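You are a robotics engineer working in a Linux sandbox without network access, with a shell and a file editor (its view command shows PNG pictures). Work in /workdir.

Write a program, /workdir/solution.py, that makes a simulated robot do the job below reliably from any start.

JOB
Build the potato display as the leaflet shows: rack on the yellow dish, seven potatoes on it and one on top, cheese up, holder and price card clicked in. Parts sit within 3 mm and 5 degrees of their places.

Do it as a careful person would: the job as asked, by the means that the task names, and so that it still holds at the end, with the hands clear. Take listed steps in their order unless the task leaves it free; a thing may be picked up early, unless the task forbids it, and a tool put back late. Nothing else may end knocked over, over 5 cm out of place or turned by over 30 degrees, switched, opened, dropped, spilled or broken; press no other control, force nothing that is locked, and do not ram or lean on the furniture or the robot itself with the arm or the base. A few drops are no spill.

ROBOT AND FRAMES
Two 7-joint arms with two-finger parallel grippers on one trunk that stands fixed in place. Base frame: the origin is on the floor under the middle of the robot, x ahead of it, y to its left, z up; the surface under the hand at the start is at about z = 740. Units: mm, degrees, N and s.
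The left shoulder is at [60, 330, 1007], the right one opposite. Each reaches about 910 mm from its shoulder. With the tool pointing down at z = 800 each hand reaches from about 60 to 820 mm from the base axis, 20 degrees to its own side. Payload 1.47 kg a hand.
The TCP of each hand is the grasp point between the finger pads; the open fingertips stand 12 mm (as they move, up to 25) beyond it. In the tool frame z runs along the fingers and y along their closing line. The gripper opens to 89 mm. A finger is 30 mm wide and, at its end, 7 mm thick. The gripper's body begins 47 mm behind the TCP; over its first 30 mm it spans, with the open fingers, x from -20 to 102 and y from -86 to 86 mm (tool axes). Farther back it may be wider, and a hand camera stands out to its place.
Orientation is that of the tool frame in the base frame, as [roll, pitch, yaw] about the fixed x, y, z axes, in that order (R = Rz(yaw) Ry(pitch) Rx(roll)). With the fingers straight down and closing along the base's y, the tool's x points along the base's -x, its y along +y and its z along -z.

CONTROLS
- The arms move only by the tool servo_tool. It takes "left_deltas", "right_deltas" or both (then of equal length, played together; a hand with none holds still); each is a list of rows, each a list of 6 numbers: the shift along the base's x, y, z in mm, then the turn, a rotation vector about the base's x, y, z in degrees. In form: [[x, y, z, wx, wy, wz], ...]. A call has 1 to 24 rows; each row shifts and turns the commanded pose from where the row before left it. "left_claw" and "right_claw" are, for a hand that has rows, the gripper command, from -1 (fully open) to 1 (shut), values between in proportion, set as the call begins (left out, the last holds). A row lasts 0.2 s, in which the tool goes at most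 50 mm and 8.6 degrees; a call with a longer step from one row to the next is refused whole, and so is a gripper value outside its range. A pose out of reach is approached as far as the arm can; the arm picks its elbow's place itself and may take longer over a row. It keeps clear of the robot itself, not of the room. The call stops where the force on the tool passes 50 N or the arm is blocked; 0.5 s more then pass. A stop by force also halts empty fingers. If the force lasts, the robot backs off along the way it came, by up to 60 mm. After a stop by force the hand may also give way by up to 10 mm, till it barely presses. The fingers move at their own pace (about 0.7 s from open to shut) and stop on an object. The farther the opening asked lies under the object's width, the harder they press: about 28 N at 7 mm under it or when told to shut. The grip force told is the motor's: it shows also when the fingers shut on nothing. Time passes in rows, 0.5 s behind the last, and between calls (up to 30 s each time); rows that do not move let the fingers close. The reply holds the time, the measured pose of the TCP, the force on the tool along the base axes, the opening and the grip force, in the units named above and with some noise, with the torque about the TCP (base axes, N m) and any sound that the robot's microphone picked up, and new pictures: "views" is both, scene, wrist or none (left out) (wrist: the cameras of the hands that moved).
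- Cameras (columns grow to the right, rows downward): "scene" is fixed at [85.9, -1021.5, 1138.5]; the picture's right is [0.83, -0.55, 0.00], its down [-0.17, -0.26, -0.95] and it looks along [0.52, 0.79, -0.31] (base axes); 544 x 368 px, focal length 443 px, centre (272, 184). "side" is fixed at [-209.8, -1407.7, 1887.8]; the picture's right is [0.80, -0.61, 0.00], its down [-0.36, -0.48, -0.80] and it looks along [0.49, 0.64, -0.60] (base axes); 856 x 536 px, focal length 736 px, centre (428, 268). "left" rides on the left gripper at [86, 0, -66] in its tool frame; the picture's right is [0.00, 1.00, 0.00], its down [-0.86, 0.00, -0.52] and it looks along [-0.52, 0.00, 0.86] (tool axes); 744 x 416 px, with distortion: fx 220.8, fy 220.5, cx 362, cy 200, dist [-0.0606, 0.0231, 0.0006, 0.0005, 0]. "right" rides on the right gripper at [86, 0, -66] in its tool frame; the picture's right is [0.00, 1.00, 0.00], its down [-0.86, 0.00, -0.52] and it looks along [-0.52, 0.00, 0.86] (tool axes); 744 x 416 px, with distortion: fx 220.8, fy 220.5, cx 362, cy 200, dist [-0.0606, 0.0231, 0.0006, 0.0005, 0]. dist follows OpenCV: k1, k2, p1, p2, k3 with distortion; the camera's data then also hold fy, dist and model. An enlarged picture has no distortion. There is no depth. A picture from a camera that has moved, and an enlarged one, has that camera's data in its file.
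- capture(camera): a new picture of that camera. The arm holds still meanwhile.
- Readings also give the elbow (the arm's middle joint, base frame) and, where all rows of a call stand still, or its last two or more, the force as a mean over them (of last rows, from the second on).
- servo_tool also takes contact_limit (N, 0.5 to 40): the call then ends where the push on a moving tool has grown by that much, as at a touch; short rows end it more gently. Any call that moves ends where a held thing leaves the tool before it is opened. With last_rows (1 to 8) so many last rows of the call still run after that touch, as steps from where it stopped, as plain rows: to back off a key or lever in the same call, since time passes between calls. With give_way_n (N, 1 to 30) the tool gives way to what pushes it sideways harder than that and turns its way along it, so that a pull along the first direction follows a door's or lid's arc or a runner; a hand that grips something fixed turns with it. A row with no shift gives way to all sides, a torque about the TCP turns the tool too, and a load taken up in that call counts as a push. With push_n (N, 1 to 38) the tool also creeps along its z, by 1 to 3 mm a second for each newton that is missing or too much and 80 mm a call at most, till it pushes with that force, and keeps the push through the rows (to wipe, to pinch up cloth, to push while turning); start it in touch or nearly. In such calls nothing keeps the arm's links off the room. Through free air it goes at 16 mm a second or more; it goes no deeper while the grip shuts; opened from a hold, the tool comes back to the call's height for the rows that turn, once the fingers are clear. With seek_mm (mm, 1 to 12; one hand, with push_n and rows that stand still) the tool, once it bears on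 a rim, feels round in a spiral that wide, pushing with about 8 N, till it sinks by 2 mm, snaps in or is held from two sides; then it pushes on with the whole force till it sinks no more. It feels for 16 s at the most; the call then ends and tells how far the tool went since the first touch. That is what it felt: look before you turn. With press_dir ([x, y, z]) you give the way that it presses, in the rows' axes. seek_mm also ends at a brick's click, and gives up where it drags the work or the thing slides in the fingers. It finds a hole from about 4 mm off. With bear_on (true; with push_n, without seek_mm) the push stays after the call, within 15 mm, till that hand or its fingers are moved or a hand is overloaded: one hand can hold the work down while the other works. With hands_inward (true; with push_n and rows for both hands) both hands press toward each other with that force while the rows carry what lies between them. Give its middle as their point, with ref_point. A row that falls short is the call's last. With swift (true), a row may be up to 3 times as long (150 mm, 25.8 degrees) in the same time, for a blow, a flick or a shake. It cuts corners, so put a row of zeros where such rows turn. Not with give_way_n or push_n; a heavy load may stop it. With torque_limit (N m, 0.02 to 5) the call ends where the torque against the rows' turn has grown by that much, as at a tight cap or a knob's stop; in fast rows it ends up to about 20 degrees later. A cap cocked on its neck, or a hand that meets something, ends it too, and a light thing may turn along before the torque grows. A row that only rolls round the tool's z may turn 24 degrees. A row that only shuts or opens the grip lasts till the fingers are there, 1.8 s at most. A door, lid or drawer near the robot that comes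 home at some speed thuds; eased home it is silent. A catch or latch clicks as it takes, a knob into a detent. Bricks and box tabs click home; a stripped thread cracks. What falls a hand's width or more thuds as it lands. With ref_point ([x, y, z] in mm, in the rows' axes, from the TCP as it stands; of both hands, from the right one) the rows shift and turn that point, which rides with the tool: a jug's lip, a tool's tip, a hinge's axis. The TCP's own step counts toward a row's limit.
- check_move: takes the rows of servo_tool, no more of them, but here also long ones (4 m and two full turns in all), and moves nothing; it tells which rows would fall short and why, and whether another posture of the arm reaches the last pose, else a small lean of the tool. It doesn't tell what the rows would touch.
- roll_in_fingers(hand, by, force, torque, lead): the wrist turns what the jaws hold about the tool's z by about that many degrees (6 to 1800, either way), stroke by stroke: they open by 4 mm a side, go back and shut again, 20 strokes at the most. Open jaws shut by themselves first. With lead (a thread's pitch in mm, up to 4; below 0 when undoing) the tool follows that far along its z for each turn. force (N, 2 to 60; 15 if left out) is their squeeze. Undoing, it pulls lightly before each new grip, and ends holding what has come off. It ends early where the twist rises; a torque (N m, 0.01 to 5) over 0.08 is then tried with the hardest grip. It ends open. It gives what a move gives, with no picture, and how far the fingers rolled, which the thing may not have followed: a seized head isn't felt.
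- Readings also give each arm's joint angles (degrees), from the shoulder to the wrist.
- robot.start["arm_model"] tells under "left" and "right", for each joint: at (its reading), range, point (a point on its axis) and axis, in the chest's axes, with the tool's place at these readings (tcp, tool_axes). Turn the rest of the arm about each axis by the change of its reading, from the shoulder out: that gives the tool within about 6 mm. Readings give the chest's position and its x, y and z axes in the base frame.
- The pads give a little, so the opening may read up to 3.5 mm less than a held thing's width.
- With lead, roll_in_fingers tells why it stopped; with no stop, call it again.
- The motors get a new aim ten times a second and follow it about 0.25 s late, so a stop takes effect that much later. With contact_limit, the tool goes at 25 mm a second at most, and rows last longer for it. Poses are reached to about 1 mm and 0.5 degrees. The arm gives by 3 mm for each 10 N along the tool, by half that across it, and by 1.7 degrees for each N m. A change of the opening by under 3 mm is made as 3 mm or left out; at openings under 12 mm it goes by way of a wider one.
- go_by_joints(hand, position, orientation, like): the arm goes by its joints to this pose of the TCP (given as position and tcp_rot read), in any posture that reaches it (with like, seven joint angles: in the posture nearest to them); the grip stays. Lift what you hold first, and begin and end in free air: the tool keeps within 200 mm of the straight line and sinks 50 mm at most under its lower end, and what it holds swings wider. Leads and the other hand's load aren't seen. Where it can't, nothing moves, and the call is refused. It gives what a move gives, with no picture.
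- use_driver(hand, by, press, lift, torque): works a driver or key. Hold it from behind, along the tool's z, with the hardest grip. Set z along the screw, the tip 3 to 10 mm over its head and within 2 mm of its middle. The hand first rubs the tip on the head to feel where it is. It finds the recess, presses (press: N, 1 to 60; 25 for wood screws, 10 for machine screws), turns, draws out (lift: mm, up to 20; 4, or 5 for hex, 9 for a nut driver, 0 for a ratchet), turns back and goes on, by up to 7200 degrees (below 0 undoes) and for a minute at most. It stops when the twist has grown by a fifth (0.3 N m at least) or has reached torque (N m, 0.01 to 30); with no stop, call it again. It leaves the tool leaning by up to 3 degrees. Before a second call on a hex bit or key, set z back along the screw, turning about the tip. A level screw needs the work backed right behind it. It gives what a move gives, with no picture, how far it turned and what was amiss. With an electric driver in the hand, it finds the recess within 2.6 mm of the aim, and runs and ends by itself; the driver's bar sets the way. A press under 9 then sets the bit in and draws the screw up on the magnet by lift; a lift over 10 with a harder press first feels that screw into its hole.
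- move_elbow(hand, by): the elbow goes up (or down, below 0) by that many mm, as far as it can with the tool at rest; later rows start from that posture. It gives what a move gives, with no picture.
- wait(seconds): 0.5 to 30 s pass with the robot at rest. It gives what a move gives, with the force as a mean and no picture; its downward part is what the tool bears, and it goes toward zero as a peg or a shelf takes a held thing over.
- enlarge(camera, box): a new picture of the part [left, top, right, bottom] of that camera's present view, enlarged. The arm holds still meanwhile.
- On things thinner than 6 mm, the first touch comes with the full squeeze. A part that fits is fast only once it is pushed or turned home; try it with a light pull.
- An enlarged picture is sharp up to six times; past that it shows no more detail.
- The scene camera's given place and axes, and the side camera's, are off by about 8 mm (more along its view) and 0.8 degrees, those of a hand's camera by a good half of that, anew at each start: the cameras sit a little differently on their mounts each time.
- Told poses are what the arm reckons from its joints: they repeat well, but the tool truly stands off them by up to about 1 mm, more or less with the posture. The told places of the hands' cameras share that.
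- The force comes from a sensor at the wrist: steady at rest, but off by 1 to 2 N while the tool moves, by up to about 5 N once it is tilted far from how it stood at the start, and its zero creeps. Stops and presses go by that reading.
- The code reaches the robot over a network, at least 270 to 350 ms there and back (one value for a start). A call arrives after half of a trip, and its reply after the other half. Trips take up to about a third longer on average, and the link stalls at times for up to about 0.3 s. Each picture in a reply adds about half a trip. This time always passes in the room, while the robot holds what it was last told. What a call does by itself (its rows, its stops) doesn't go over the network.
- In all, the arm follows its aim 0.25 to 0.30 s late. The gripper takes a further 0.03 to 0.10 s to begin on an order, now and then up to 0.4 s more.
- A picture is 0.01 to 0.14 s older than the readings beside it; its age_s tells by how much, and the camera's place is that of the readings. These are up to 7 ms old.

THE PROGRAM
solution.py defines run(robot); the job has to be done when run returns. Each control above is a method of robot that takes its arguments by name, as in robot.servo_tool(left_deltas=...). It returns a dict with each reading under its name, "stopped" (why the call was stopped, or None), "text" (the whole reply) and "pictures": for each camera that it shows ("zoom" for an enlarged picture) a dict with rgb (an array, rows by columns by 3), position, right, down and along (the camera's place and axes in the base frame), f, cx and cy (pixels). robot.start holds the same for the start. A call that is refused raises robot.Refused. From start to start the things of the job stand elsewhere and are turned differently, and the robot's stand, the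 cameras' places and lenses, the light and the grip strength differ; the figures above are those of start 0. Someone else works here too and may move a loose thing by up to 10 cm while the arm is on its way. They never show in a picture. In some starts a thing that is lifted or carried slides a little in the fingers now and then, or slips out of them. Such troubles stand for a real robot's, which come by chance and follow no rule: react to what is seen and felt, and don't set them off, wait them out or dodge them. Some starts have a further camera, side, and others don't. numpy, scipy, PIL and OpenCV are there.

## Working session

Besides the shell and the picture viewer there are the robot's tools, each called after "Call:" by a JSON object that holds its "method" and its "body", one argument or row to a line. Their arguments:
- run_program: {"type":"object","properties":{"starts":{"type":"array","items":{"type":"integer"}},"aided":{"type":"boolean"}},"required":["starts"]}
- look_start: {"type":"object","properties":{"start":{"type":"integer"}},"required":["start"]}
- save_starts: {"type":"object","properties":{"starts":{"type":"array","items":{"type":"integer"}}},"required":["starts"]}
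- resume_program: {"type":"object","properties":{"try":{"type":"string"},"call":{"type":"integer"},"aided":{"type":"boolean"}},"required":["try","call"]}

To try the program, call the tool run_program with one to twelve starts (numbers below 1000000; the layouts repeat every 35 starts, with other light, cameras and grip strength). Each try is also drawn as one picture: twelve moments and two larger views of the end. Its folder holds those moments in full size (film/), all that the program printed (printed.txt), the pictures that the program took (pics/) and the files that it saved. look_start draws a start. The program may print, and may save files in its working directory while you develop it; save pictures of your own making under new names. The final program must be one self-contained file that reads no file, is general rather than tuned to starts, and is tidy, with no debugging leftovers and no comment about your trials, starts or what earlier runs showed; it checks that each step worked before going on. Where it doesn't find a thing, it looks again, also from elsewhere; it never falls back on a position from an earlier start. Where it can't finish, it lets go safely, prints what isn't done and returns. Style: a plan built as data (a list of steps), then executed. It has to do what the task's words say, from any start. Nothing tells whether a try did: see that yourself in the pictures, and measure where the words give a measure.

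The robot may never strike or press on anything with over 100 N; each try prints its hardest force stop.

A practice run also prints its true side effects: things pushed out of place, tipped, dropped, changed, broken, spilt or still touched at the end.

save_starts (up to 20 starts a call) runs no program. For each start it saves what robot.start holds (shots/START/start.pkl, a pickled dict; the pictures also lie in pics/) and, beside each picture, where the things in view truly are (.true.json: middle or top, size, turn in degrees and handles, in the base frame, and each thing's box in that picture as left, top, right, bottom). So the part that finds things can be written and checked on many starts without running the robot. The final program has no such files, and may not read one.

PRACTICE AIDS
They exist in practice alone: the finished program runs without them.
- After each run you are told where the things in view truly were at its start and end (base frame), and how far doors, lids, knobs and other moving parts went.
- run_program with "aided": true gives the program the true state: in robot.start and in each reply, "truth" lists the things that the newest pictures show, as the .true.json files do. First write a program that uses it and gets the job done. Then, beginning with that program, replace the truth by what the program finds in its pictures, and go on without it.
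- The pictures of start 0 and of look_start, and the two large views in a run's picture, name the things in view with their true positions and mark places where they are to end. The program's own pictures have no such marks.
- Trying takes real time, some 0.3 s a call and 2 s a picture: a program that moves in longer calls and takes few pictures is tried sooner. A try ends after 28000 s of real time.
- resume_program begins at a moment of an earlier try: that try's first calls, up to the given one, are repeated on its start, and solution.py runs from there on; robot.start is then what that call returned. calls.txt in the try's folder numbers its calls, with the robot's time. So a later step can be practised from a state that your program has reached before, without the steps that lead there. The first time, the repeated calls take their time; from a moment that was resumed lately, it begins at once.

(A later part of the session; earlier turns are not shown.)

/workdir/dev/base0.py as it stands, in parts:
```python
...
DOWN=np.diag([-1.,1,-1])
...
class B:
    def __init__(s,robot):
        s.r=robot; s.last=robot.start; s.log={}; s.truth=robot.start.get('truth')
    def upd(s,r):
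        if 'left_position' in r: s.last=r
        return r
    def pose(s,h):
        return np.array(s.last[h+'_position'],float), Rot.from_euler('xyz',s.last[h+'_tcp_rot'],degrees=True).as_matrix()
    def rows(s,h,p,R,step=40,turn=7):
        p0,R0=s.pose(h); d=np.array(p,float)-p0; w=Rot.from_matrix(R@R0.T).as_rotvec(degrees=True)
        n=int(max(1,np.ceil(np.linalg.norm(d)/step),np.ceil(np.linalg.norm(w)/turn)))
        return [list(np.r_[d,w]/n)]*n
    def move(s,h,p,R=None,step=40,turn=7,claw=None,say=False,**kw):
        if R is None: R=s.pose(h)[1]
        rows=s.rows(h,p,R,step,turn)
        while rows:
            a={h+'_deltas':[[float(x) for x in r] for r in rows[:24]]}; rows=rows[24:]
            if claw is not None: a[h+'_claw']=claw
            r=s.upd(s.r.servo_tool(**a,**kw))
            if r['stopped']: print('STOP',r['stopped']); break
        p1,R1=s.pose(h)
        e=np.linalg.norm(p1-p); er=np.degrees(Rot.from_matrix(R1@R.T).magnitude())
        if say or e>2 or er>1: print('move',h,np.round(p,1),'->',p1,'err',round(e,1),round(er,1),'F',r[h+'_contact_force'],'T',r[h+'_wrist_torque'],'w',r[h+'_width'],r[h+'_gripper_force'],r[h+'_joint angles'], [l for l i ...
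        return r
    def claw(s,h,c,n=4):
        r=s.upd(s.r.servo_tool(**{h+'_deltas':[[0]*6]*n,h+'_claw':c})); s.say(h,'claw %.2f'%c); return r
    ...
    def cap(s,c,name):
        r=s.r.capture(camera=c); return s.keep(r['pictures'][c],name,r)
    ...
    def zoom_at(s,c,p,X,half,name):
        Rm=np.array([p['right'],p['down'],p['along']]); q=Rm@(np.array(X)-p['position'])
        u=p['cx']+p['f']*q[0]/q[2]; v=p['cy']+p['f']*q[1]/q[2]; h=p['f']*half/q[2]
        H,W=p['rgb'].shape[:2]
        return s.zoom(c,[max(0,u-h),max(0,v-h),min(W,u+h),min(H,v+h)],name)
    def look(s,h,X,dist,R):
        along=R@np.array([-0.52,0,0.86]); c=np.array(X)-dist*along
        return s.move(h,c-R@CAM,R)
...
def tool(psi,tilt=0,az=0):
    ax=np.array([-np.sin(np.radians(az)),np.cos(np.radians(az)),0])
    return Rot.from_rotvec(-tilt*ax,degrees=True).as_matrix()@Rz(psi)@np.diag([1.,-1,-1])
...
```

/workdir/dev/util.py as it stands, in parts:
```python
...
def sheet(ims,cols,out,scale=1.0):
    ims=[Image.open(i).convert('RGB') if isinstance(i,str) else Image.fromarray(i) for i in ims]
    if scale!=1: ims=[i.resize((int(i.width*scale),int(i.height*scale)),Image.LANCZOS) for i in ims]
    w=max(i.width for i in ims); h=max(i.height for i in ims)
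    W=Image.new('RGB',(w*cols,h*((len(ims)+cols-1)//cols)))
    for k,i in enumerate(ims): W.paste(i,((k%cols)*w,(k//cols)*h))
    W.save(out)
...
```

Call:
{"method": "resume_program", "body": {
  "try": "006_start0",
  "call": 80,
  "aided": true
}}

```text
start 0: the program ran to its end; ended at 175 s after 46 calls; force stops 0; side effects: none; picture: runs/007_start0/film.png
truly, at the start (base frame, mm): square yellow dish middle [575.0, -186.0, 776.0], turned -93.0 degrees; potato rack middle [471.0, -529.0, 765.0], turned -11.0 degrees; cheese potato middle [476.0, 61.0, 764.0], turned -179.0 degrees; cheese potato middle [479.0, 146.0, 764.0], turned 174.0 degrees; cheese potato middle [480.0, 229.0, 764.0], turned -1.0 degrees; cheese potato middle [574.0, 57.0, 764.0], turned 178.0 degrees; cheese potato middle [575.0, 140.0, 764.0], turned -6.0 degrees; cheese potato middle [580.0, 229.0, 764.0], turned -177.0 degrees; cheese potato middle [670.0, 50.0, 764.0], turned 2.0 degrees; cheese potato middle [675.0, 139.0, 764.0], turned 176.0 degrees; card holder middle [769.0, -467.0, 811.0], turned -55.0 degrees; cheese potato price card middle [836.0, -561.0, 781.0], turned -55.0 degrees; dark baking tray middle [576.0, 141.0, 746.0], turned -92.0 degrees; uncapped kale pouch middle [557.0, 400.0, 806.0], turned -87.0 degrees; uncapped kale pouch middle [627.0, 400.0, 806.0], turned -92.0 degrees; uncapped kale pouch middle [697.0, 400.0, 806.0], turned -89.0 degrees
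truly, at the end (base frame, mm): square yellow dish middle [575.0, -186.0, 776.0], turned -93.0 degrees; potato rack middle [577.0, -185.0, 820.0], turned -93.0 degrees; cheese potato middle [476.0, 61.0, 764.0], turned -179.0 degrees; cheese potato middle [479.0, 146.0, 764.0], turned 174.0 degrees; cheese potato middle [480.0, 229.0, 764.0], turned -1.0 degrees; cheese potato middle [574.0, 57.0, 764.0], turned 178.0 degrees; cheese potato middle [575.0, 140.0, 764.0], turned -6.0 degrees; cheese potato middle [580.0, 229.0, 764.0], turned -177.0 degrees; cheese potato middle [670.0, 50.0, 764.0], turned 2.0 degrees; cheese potato middle [675.0, 139.0, 764.0], turned 176.0 degrees; card holder middle [684.0, -190.0, 881.0], turned -93.0 degrees; cheese potato price card middle [684.0, -190.0, 969.0], turned -93.0 degrees; dark baking tray middle [576.0, 141.0, 746.0], turned -92.0 degrees; leaflet middle [883.0, 65.0, 873.0], turned -86.0 degrees; slotted block middle [642.0, -520.0, 754.0], turned -90.0 degrees
truly, parts that move: pizza box inner wall turns from 90 (shut) to 0 (open) degrees: 0 at the start, 0 to 0 on the way, 0 at the end; pizza box left front ear turns from 90 (shut) to 0 (open) degrees: -0 at the start, -0 to -0 on the way, -0 at the end
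]
move right [ 640 -500 1070] -> [ 639.7 -500.2 1069.5] err 0.6 0.5 F [0.0, -0.6, -0.1] T [0.07, 0.0, 0.0] w 2.0 24.3 [-12.1, 44.7, -35.5, 41.2, 46.3, 112.0, -118.5] []
move right [ 684. -189. 1057.] -> [ 684.7 -187.5 1058. ] err 1.9 0.5 F [-0.1, -0.3, 0.0] T [0.05, -0.02, 0.0] w 2.0 23.8 [24.7, 35.0, -35.4, 62.6, 44.7, 89.3, -94.0] []
move right [ 684. -189. 1027.] -> [ 683.8 -189.3 1026.5] err 0.6 0.1 F [-0.5, -0.2, 0.5] T [0.0, -0.07, -0.03] w 2.0 24.5 [26.2, 34.5, -35.1, 68.3, 44.1, 84.9, -96.2] []
move left [520 -20 990] -> [520.3 -20.5 989.7] err 0.7 0.3 F [0.1, 0.0, 0.2] T [0.02, 0.02, 0.02] w 88.7 0.1 [1.7, 1.3, 35.6, 127.0, 3.5, 17.1, -165.9] []
   T card holder [684.0, -190.0, 881.0] -93.0 1 [815.0, 946.0]
   T cheese potato price card [684.0, -191.0, 989.0] -93.0 0 [954.0, 1024.0]
down right [684.1, -190.0, 1024.3] [180.0, -24.9, 87.0] F [-0.3, -0.3, 0.4] T [0.01, -0.04, -0.02] w 2.0 24.4 []
down right [683.8, -188.3, 1022.1] [180.0, -24.9, 87.0] F [-0.4, -0.4, 0.2] T [0.03, -0.06, -0.02] w 2.0 24.3 []
down right [684.6, -189.0, 1019.4] [180.0, -24.9, 87.0] F [-0.3, -0.3, 0.4] T [0.01, -0.05, -0.02] w 2.0 24.2 []
down right [683.9, -188.5, 1016.8] [180.0, -24.9, 87.0] F [-0.5, -0.2, 0.4] T [0.0, -0.06, -0.03] w 2.0 24.6 []
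down right [683.5, -189.2, 1014.8] [180.0, -24.9, 87.0] F [-0.6, -0.3, 0.5] T [-0.01, -0.08, -0.03] w 2.0 24.8 []
down right [683.7, -189.3, 1012.1] [180.0, -24.9, 87.1] F [-0.4, -0.1, 0.4] T [-0.01, -0.05, -0.02] w 2.0 24.4 []
down right [684.8, -189.1, 1009.7] [-179.8, -25.6, 87.0] F [-0.6, -0.1, 0.3] T [-0.01, -0.05, -0.03] w 2.0 24.5 []
down right [684.0, -188.7, 1008.1] [180.0, -25.0, 87.1] F [-0.3, -0.3, 1.9] T [0.05, -0.05, -0.02] w 2.0 24.0 []
down right [683.5, -189.2, 1006.8] [179.9, -25.1, 87.1] F [-0.4, 0.0, 4.0] T [0.12, -0.08, -0.04] w 2.0 24.0 ['heard: snap']
   T square yellow dish [575.0, -186.0, 776.0] -93.0 0 [740.0, 811.0]
   T potato rack [577.0, -185.0, 820.0] -93.0 0 [795.0, 845.0]
   T card holder [684.0, -190.0, 881.0] -93.0 0 [815.0, 946.0]
   T cheese potato price card [684.0, -190.0, 969.0] -93.0 0 [934.0, 1004.0]
claw 0.30 right [683.7, -189.2, 1005.0] [-179.8, -24.7, 87.0] F [-0.3, -0.2, 0.4] T [0.01, -0.04, -0.02] w 30.8 0.0 []
   T square yellow dish [575.0, -186.0, 776.0] -93.0 0 [740.0, 811.0]
   T potato rack [577.0, -185.0, 820.0] -93.0 0 [795.0, 845.0]
   T card holder [684.0, -190.0, 881.0] -93.0 0 [815.0, 946.0]
   T cheese potato price card [684.0, -190.0, 969.0] -93.0 0 [934.0, 1005.0]
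```

```bash
cd /workdir/dev; head -18 ../runs/007_start0/printed.txt | cut -c1-260; python3 -c "
from util import *
d='../runs/007_start0/'
sheet([d+'a%d.png'%n for n in range(8)],2,'../pics/a.png')
"; cat ../runs/007_start0/calls.txt | tail -2
```

```text
claw 0.30 right [675.9, -188.8, 901.1] [-179.9, -44.8, -2.9] F [-0.4, 0.5, 0.4] T [-0.05, -0.01, -0.05] w 30.8 0.2 []
move right [ 633.7 -186.8  943.7] -> [ 633.2 -187.1  938.8] err 4.9 0.1 F [-0.1, 0.3, 0.4] T [-0.03, 0.01, -0.04] w 30.8 0.0 [88.4, 31.1, -68.2, 126.3, 64.9, 4.2, -26.8] []
   T potato rack [577.0, -184.0, 820.0] -93.0 0 [795.0, 845.0]
   T card holder [684.0, -190.0, 881.0] -93.0 1 [815.0, 946.0]
move right [ 738.9 -472.1  864. ] -> [ 739.5 -471.4  864.9] err 1.3 0.3 F [-0.3, 0.2, 0.9] T [-0.01, -0.05, 0.01] w 75.7 0.0 [21.5, 48.3, -42.1, 81.5, 22.0, 46.1, -146.5] []
move right [ 738.9 -472.1  764. ] -> [ 738.5 -472.9  763.7] err 0.9 0.2 F [-0.3, 0.1, 0.6] T [0.02, -0.04, 0.01] w 75.7 0.2 [19.2, 57.2, -37.4, 83.3, 26.1, 35.2, -146.8] []
claw 1.00 right [739.2, -473.6, 767.7] [180.0, 20.4, 126.9] F [-2.2, -1.1, 5.6] T [0.06, 0.09, 0.02] w 44.0 27.0 []
move right [ 738.9 -472.1  774. ] -> [ 737.9 -470.8  768.7] err 5.5 0.3 F [-0.4, 1.0, -1.2] T [-0.08, -0.02, -0.04] w 44.0 27.9 [20.1, 57.0, -38.6, 83.1, 27.3, 36.6, -147.4] []
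   T slotted block [780.0, -526.0, 755.0] -53.0 0 [740.0, 769.0]
move right [ 640. -450.  774.] -> [ 640.2 -450.7  775.5] err 1.7 0.2 F [0.0, -0.2, -1.8] T [0.17, 0.01, 0.0] w 44.0 27.7 [37.8, 53.4, -52.8, 99.5, 28.7, 45.1, -111.2] []
move right [ 640. -450.  764.] -> [ 641.1 -450.7  767.7] err 3.9 0.3 F [-1.3, -0.2, 4.3] T [0.15, 0.09, -0.02] w 44.0 27.3 [37.5, 54.0, -52.0, 99.7, 28.9, 43.8, -111.4] []
claw -0.70 right [640.6, -450.9, 767.7] [179.8, 20.1, 90.3] F [-0.4, -0.1, 0.5] T [0.05, -0.06, 0.02] w 75.7 0.1 []
move right [ 640. -450.  884.] -> [ 639.6 -448.5  880.5] err 3.8 0.1 F [-0.5, -0.3, 0.4] T [0.04, -0.07, 0.02] w 75.7 0.0 [42.4, 44.1, -60.6, 97.4, 21.5, 55.8, -110.3] []
   T cheese potato price card [642.0, -577.0, 781.0] -90.0 0 [746.0, 816.0]
   T slotted block [641.0, -520.0, 754.0] -90.0 0 [740.0, 768.0]
move right [ 642. -577.  889.] -> [ 641.4 -577.9  888.8] err 1.1 0.3 F [-0.7, -0.5, 0.4] T [0.03, -0.08, -0.04] w 21.9 0.0 [-13.1, 54.0, -36.2, 56.7, 47.2, 94.5, -134.7] []
move right [ 642. -577.  819.] -> [ 642.4 -575.6  818.5] err 1.5 0.4 F [-0.5, -0.3, 0.1] T [0.02, -0.07, -0.03] w 21.9 0.1 [-11.7, 58.7, -36.3, 60.5, 49.9, 88.5, -138.1] []
claw 1.00 right [642.1, -576.1, 818.5] [-179.6, -25.1, 89.8] F [-0.6, -0.2, 0.2] T [0.02, -0.05, 0.03] w 2.0 24.1 []
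125 173.9 s capture
126 174.4 s capture
```

View /workdir/pics/a.png

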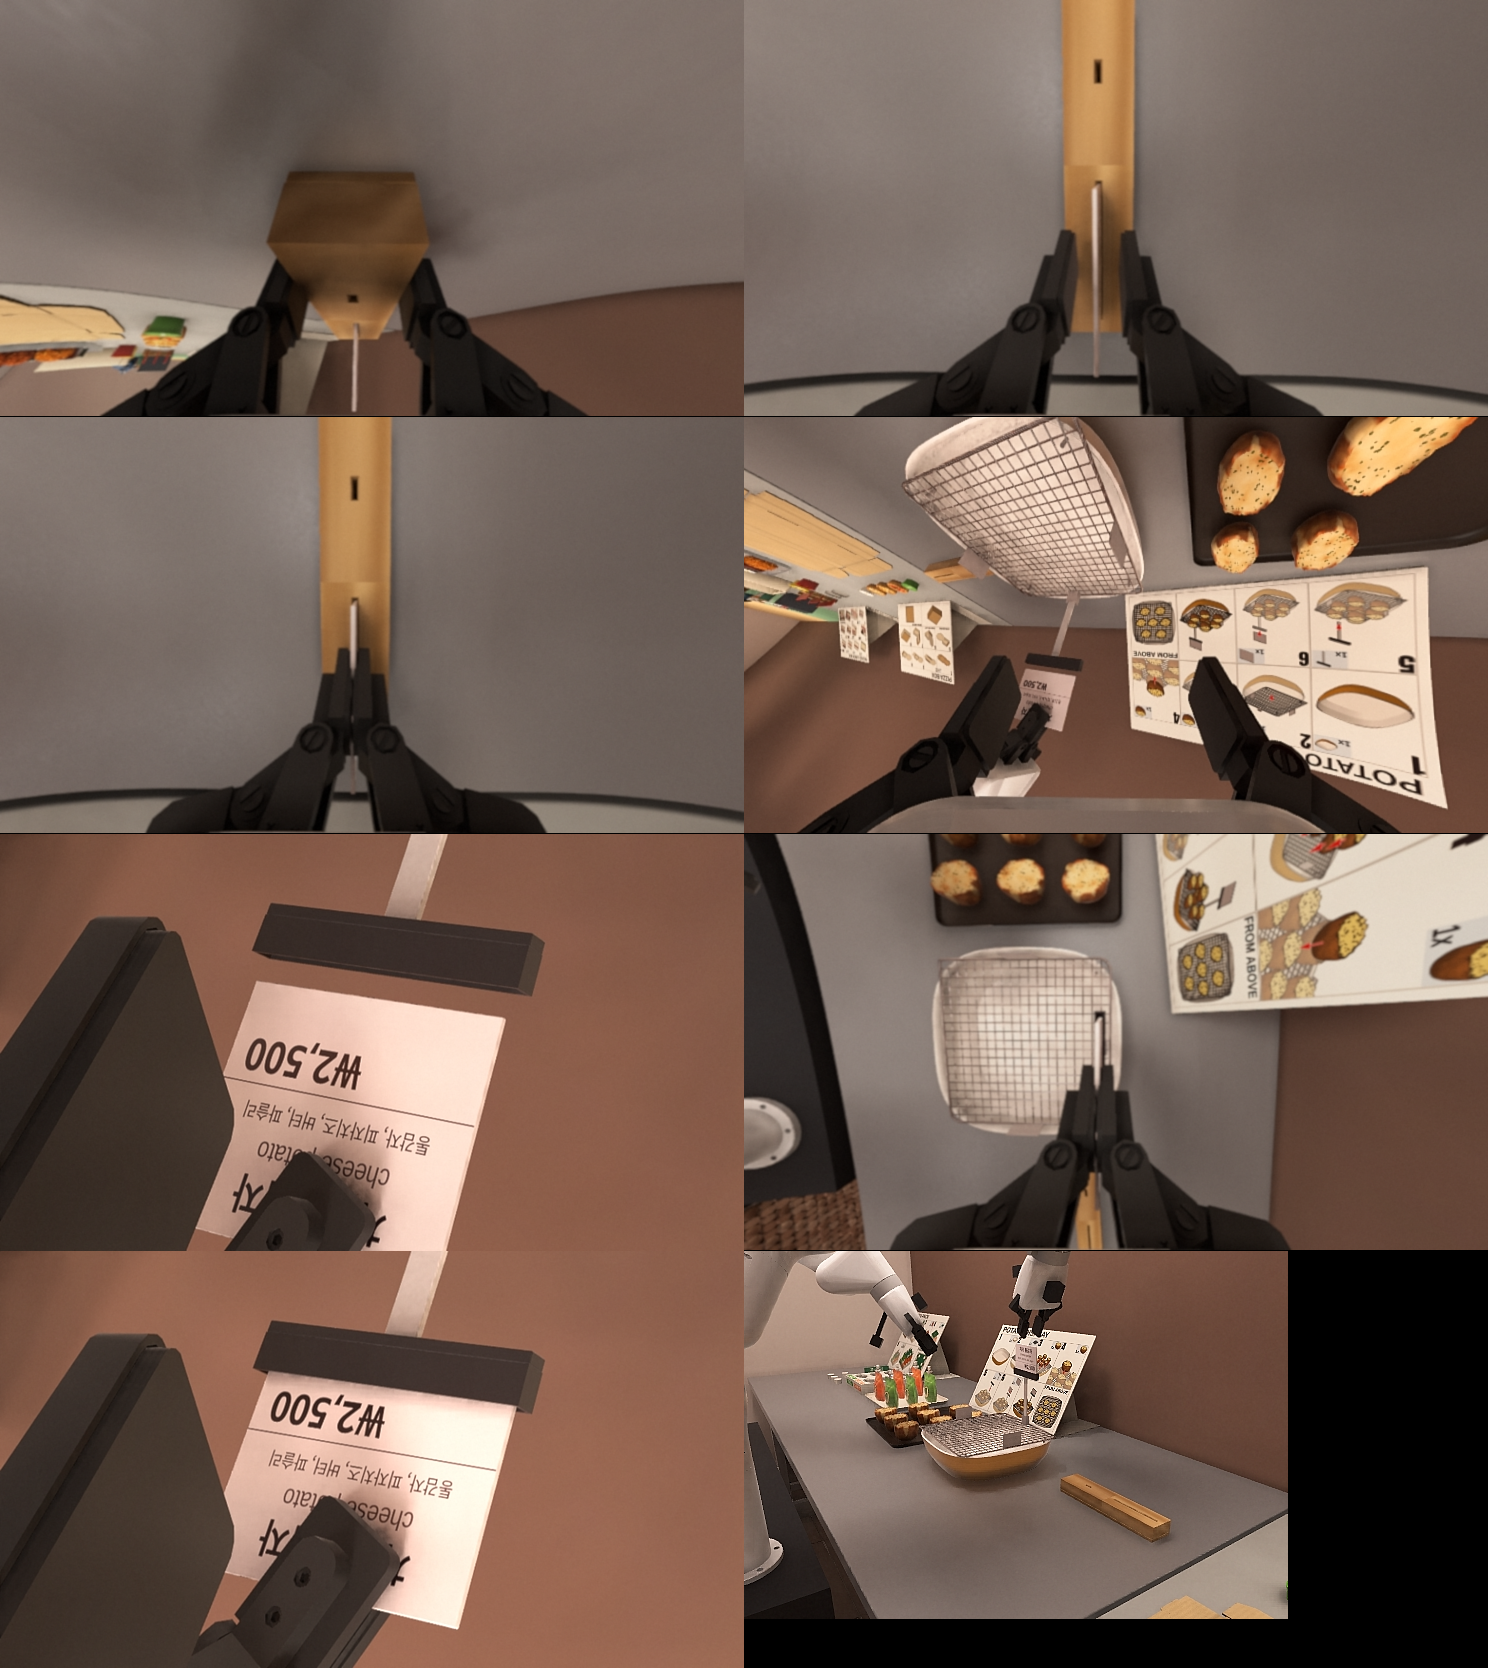

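```bash
cd /workdir/dev; python3 - <<'EOF'
s=open('base0.py').read()
s=s.replace("s.r=robot; s.last=robot.start;","s.r=robot; s.cmd={}; s.last=robot.start;")
s=s.replace("p0,R0=s.pose(h); d=np.array(p,float)-p0;","p0,R0=s.cmd.get(h) or s.pose(h); s.cmd[h]=(np.array(p,float),R); d=np.array(p,float)-p0;")
s=s.replace("if r['stopped']: print('STOP',r['stopped']); break","if r['stopped'] or 'out of reach' in r['text']: print('STOP',r['stopped']); s.cmd[h]=None; break")
open('base0.py','w').write(s)
EOF
cat > e6.py <<'EOF'
def pots(b,near,cam='right'):
    T=b.r.capture(camera=cam)['truth']
    for t in T:
        if t['name']=='cheese potato' and np.hypot(*(np.array(t['centre'][:2])-near[:2]))<30: print('   P',t['centre'],t['yaw'],t['tilt'],t['foot_top_z'])
def run(robot):
    b=B(robot); h='right'
    b.upd(robot.wait(seconds=0.5))
    b.move('left',[350,380,1050],DOWN)
    X=np.array([476,61,778.]); k=0
    b.move(h,[450,0,950],tool(90),claw=-1)
    for psi,tilt,dist in [(90,31,170),(90,0,170),(135,10,170),(170,10,170),(45,10,170),(0,10,170),(-45,10,170),(-90,10,170),(-135,10,170),(-135,31,170),(0,31,170),(0,31,250),(90,31,250)]:
        b.look(h,X,dist,tool(psi,tilt,psi))
        b.upd(robot.wait(seconds=0.5))
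        p=b.cap(h,'w%d'%k); b.zoom_at(h,p,X,42,'z%d'%k); k+=1
    for X,Y in [((476,61),(577,-186,815)),((479,146),(577,-186,853))]:
        g=np.array([X[0],X[1],780.])
        b.move(h,g+[0,0,120],tool(0),claw=-0.7,say=True)
        b.move(h,g,tool(0),step=20,say=True)
        b.cap(h,'a%d'%k);k+=1
        for c in (-0.35,-0.25,-0.15,-0.05,0.1): b.claw(h,c,2)
        pots(b,g)
        b.move(h,g+[0,0,150],tool(0),step=20,say=True); pots(b,g)
        p=b.cap(h,'a%d'%k);k+=1;  b.zoom_at(h,p,b.pose(h)[0],35,'a%d'%k);k+=1
        g=np.array(Y)+[0,0,36]
        b.move(h,[g[0],g[1],930],tool(87),say=True); pots(b,g)
        b.move(h,g+[0,0,10],tool(87),say=True)
        b.move(h,g-[0,0,10],tool(87),step=2,contact_limit=2,say=True); pots(b,g)
        b.claw(h,-0.45); pots(b,g)
        b.move(h,[g[0],g[1],960],tool(87),say=True); pots(b,g)
        b.cap(h,'a%d'%k);k+=1
    b.upd(robot.wait(seconds=10)); pots(b,g)
    b.move('left',[520,-20,870],tool(160,55,-40),say=True)
    p=b.cap('left','x'); b.zoom_at('left',p,[577,-186,850],60,'s0')
EOF
cat base0.py e6.py > ../solution.py
```

```text
(no output)
```

Call:
{"method": "resume_program", "body": {
  "try": "004_start0",
  "call": 25,
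  "aided": true
}}

```text
start 0: the program ran to its end; ended at 200 s after 106 calls; force stops 0; side effects: none; picture: runs/008_start0/film.png
truly, at the start (base frame, mm): square yellow dish middle [575.0, -186.0, 776.0], turned -93.0 degrees; potato rack middle [471.0, -529.0, 765.0], turned -11.0 degrees; cheese potato middle [476.0, 61.0, 764.0], turned -179.0 degrees; cheese potato middle [479.0, 146.0, 764.0], turned 174.0 degrees; cheese potato middle [480.0, 229.0, 764.0], turned -1.0 degrees; cheese potato middle [574.0, 57.0, 764.0], turned 178.0 degrees; cheese potato middle [575.0, 140.0, 764.0], turned -6.0 degrees; cheese potato middle [580.0, 229.0, 764.0], turned -177.0 degrees; cheese potato middle [670.0, 50.0, 764.0], turned 2.0 degrees; cheese potato middle [675.0, 139.0, 764.0], turned 176.0 degrees; card holder middle [769.0, -467.0, 811.0], turned -55.0 degrees; cheese potato price card middle [836.0, -561.0, 781.0], turned -55.0 degrees; dark baking tray middle [576.0, 141.0, 746.0], turned -92.0 degrees; uncapped kale pouch middle [557.0, 400.0, 806.0], turned -87.0 degrees; uncapped kale pouch middle [627.0, 400.0, 806.0], turned -92.0 degrees; uncapped kale pouch middle [697.0, 400.0, 806.0], turned -89.0 degrees
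truly, at the end (base frame, mm): square yellow dish middle [575.0, -186.0, 776.0], turned -93.0 degrees; potato rack middle [577.0, -186.0, 820.0], turned -93.0 degrees; cheese potato middle [579.0, -186.0, 835.0], turned -92.0 degrees; cheese potato middle [577.0, -187.0, 874.0], turned -100.0 degrees; cheese potato middle [480.0, 229.0, 764.0], turned -1.0 degrees; cheese potato middle [574.0, 57.0, 764.0], turned 178.0 degrees; cheese potato middle [575.0, 140.0, 764.0], turned -6.0 degrees; cheese potato middle [580.0, 229.0, 764.0], turned -177.0 degrees; cheese potato middle [670.0, 50.0, 764.0], turned 2.0 degrees; cheese potato middle [675.0, 139.0, 764.0], turned 176.0 degrees; card holder middle [769.0, -467.0, 811.0], turned -55.0 degrees; cheese potato price card middle [836.0, -561.0, 781.0], turned -55.0 degrees; dark baking tray middle [576.0, 141.0, 746.0], turned -92.0 degrees; leaflet middle [883.0, 65.0, 873.0], turned -86.0 degrees; uncapped kale pouch middle [557.0, 400.0, 806.0], turned -87.0 degrees; uncapped kale pouch middle [627.0, 400.0, 806.0], turned -92.0 degrees
t [479.5, 145.3, 780.1] [-179.9, -0.2, 0.1] F [-0.5, 0.0, 0.6] T [0.01, -0.07, 0.01] w 55.3 0.1 []
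claw -0.15 right [479.8, 145.5, 780.0] [-180.0, -0.2, 0.1] F [-0.4, 0.0, 0.8] T [0.02, -0.08, 0.0] w 52.4 2.7 []
claw -0.05 right [479.8, 145.5, 780.1] [-180.0, -0.2, 0.1] F [-0.6, -0.2, 1.0] T [0.01, -0.08, 0.0] w 52.4 17.3 []
claw 0.10 right [479.8, 145.5, 780.2] [-180.0, -0.2, 0.1] F [-0.5, -0.1, 0.8] T [0.01, -0.07, 0.01] w 52.4 27.2 []
   P [479.0, 146.0, 764.0] 174.0 0 [744.0, 784.0]
move right [479. 146. 930.] -> [479.8 144.3 929.9] err 1.9 0.2 F [-0.6, 0.0, -0.6] T [0.01, -0.09, 0.0] w 52.4 27.2 [82.9, 46.9, -55.5, 73.5, 37.7, 78.3, 29.1] []
   P [479.0, 145.0, 914.0] 174.0 0 [894.0, 934.0]
move right [ 577 -186  930] -> [ 577.3 -186.1  930.5] err 0.6 0.2 F [-0.4, 0.0, -0.4] T [0.02, -0.08, 0.01] w 52.4 26.9 [61.7, 22.6, -53.0, 104.0, 20.2, 63.6, -85.3] []
   P [578.0, -186.0, 835.0] -92.0 0 [815.0, 855.0]
   P [577.0, -187.0, 914.0] -100.0 0 [894.0, 934.0]
move right [ 577 -186  899] -> [ 577.2 -186.6  899.7] err 0.9 0.2 F [-0.7, -0.1, -0.2] T [0.01, -0.11, 0.0] w 52.4 27.4 [61.7, 25.2, -52.6, 106.7, 23.3, 59.5, -87.2] []
STOP stopped in row 6 (right hand): the force on the tool changed by as much as was asked; the commanded pose now lies on the row's line, as far along as the tool got
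move right [ 577 -186  879] -> [ 577.1 -186.6  891. ] err 12.0 0.2 F [-0.5, 0.0, 0.8] T [0.03, -0.09, 0.0] w 52.4 27.3 [61.1, 25.8, -51.9, 107.3, 23.9, 58.4, -87.6] ["stopped in row 6 (right hand): the force on the tool changed by as much as was asked; the commanded pose now lies on the row's line, as far along as the tool got"]
   P [579.0, -186.0, 835.0] -92.0 0 [815.0, 855.0]
   P [577.0, -187.0, 875.0] -100.0 0 [855.0, 894.0]
claw -0.45 right [577.1, -186.6, 891.0] [180.0, -0.1, 86.8] F [-0.5, -0.2, 0.7] T [0.03, -0.08, 0.0] w 63.9 0.1 []
   P [579.0, -186.0, 835.0] -92.0 0 [815.0, 855.0]
   P [577.0, -187.0, 874.0] -100.0 0 [855.0, 894.0]
move right [ 577 -186  960] -> [ 576.9 -186.1  959.5] err 0.5 0.2 F [-0.7, -0.4, 0.1] T [0.07, -0.1, 0.01] w 63.9 0.0 [62.2, 20.5, -53.8, 101.3, 17.8, 67.4, -83.7] []
   P [579.0, -186.0, 835.0] -92.0 0 [815.0, 855.0]
   P [577.0, -187.0, 874.0] -100.0 0 [855.0, 894.0]
   P [579.0, -186.0, 835.0] -92.0 0 [815.0, 855.0]
   P [577.0, -187.0, 874.0] -100.0 0 [855.0, 894.0]
move left [520 -20 870] -> [519.9 -19.3 870.9] err 1.1 0.2 F [0.1, 0.3, 0.9] T [0.02, 0.04, -0.02] w 88.7 0.1 [75.3, 33.0, -49.6, 137.8, -30.6, -45.1, -121.2] []
```

```bash
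cd /workdir/dev; head -32 ../runs/008_start0/printed.txt | cut -c1-200; python3 -c "
from util import *
d='../runs/008_start0/'
sheet([d+'z%d.png'%n for n in [0,1,2,4,5,7]],2,'../pics/a.png')
sheet([d+'a%d.png'%n for n in range(13,20)]+[d+'s0.png'],2,'../pics/b.png')
"; cat ../runs/008_start0/calls.txt | tail -2
```

```text
STOP None
move right [503.8  88.8 848. ] -> [499.   83.2 850. ] err 7.6 5.6 F [-0.1, -0.2, 0.2] T [0.06, -0.03, 0.0] w 88.7 0.1 [51.1, 76.9, -56.1, 18.7, 49.7, 117.5, 169.5] ['right hand out of reach, approache
move right [476.  61. 900.] -> [477.1  61.3 900. ] err 1.1 0.5 F [-0.3, -0.2, 0.1] T [0.02, -0.06, 0.01] w 76.0 0.0 [91.4, 39.6, -62.3, 95.8, 37.3, 68.3, 20.2] []
move right [476.  61. 780.] -> [476.3  61.5 780.4] err 0.7 0.3 F [0.0, 0.0, 0.4] T [0.0, -0.01, 0.0] w 76.0 0.0 [86.6, 48.6, -52.7, 100.4, 46.3, 55.7, 15.1] []
claw -0.35 right [476.2, 61.7, 780.6] [179.9, 0.1, -0.2] F [-0.4, 0.1, 0.3] T [-0.02, -0.07, 0.0] w 60.0 0.0 []
claw -0.25 right [476.2, 61.7, 780.6] [179.9, 0.1, -0.2] F [-0.3, 0.0, 0.4] T [0.0, -0.06, 0.0] w 55.9 0.0 []
claw -0.15 right [476.3, 61.6, 780.7] [179.9, 0.1, -0.2] F [-0.3, -0.1, 0.5] T [0.0, -0.07, 0.0] w 52.4 2.9 []
claw -0.05 right [476.3, 61.6, 780.8] [180.0, 0.1, -0.2] F [-0.1, 0.1, 0.6] T [-0.01, -0.04, 0.0] w 52.4 17.0 []
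claw 0.10 right [476.3, 61.6, 780.8] [180.0, 0.1, -0.2] F [-0.3, 0.0, 0.6] T [0.0, -0.05, 0.0] w 52.4 27.4 []
   P [476.0, 61.0, 764.0] -179.0 0 [744.0, 784.0]
move right [476.  61. 930.] -> [476.5  61.6 931. ] err 1.3 0.2 F [-0.4, 0.0, -0.9] T [0.0, -0.05, -0.01] w 52.4 27.2 [92.0, 37.5, -63.9, 93.4, 35.1, 71.8, 21.4] []
   P [476.0, 61.0, 914.0] -179.0 0 [894.0, 934.0]
move right [ 577 -186  930] -> [ 577.6 -185.   930.7] err 1.4 0.3 F [-0.7, 0.1, -0.6] T [-0.02, -0.12, -0.01] w 52.4 27.1 [63.0, 22.8, -54.3, 104.2, 20.7, 63.2, -85.6] []
   P [578.0, -186.0, 914.0] -92.0 0 [894.0, 934.0]
move right [ 577 -186  861] -> [ 577.8 -186.1  862.3] err 1.5 0.4 F [-0.4, -0.2, -0.3] T [0.03, -0.07, 0.01] w 52.4 27.3 [60.8, 28.8, -51.0, 109.0, 27.0, 54.8, -89.6] []
STOP stopped in row 7 (right hand): the force on the tool changed by as much as was asked; the commanded pose now lies on the row's line, as far along as the tool got
move right [ 577 -186  841] -> [ 578.5 -185.8  851.9] err 11.0 0.3 F [-0.2, -0.3, 0.4] T [0.04, -0.04, 0.01] w 52.4 26.9 [59.9, 29.8, -49.9, 109.3, 27.9, 53.6, -90.1] ["stopped in row 7 (right hand): 
   P [579.0, -187.0, 835.0] -92.0 0 [815.0, 855.0]
claw -0.45 right [577.5, -185.2, 852.0] [179.7, 0.1, 86.9] F [-0.3, -0.3, 0.5] T [0.04, -0.04, 0.0] w 64.4 0.1 []
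   P [578.0, -186.0, 835.0] -92.0 0 [815.0, 855.0]
move right [ 577 -186  960] -> [ 577.1 -185.9  959.5] err 0.5 0.2 F [-0.5, 0.2, 0.2] T [0.0, -0.06, 0.0] w 63.9 0.1 [63.5, 21.3, -55.6, 101.1, 19.1, 67.7, -84.6] []
   P [578.0, -186.0, 835.0] -92.0 0 [815.0, 855.0]
move right [479. 146. 900.] -> [479.5 145.  899.9] err 1.1 0.2 F [0.0, -0.2, 0.6] T [0.01, -0.02, 0.01] w 75.1 0.1 [83.4, 48.2, -54.5, 76.5, 38.8, 74.4, 28.4] []
move right [479. 146. 780.] -> [479.7 145.1 779.6] err 1.2 0.2 F [-0.4, 0.0, 0.6] T [0.01, -0.07, 0.01] w 75.1 0.0 [82.8, 57.5, -50.0, 81.8, 46.5, 62.5, 24.2] []
claw -0.35 right [479.5, 145.2, 780.1] [-179.9, -0.2, 0.1] F [-0.5, -0.1, 0.6] T [0.02, -0.07, 0.01] w 60.4 0.0 []
claw -0.25 right [479.5, 145.3, 780.1] [-179.9, -0.2, 0.1] F [-0.5, 0.0, 0.6] T [0.01, -0.07, 0.01] w 55.3 0.1 []
claw -0.15 right [479.8, 145.5, 780.0] [-180.0, -0.2, 0.1] F [-0.4, 0.0, 0.8] T [0.02, -0.08, 0.0] w 52.4 2.7 []
claw -0.05 right [479.8, 145.5, 780.1] [-180.0, -0.2, 0.1] F [-0.6, -0.2, 1.0] T [0.01, -0.08, 0.0] w 52.4 17.3 []
claw 0.10 right [479.8, 145.5, 780.2] [-180.0, -0.2, 0.1] F [-0.5, -0.1, 0.8] T [0.01, -0.07, 0.01] w 52.4 27.2 []
   P [479.0, 146.0, 764.0] 174.0 0 [744.0, 784.0]
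move right [479. 146. 930.] -> [479.8 144.3 929.9] err 1.9 0.2 F [-0.6, 0.0, -0.6] T [0.01, -0.09, 0.0] w 52.4 27.2 [82.9, 46.9, -55.5, 73.5, 37.7, 78.3, 29.1] []
   P [479.0, 145.0, 914.0] 174.0 0 [894.0, 934.0]
130 198.5 s capture
131 199.2 s enlarge
```

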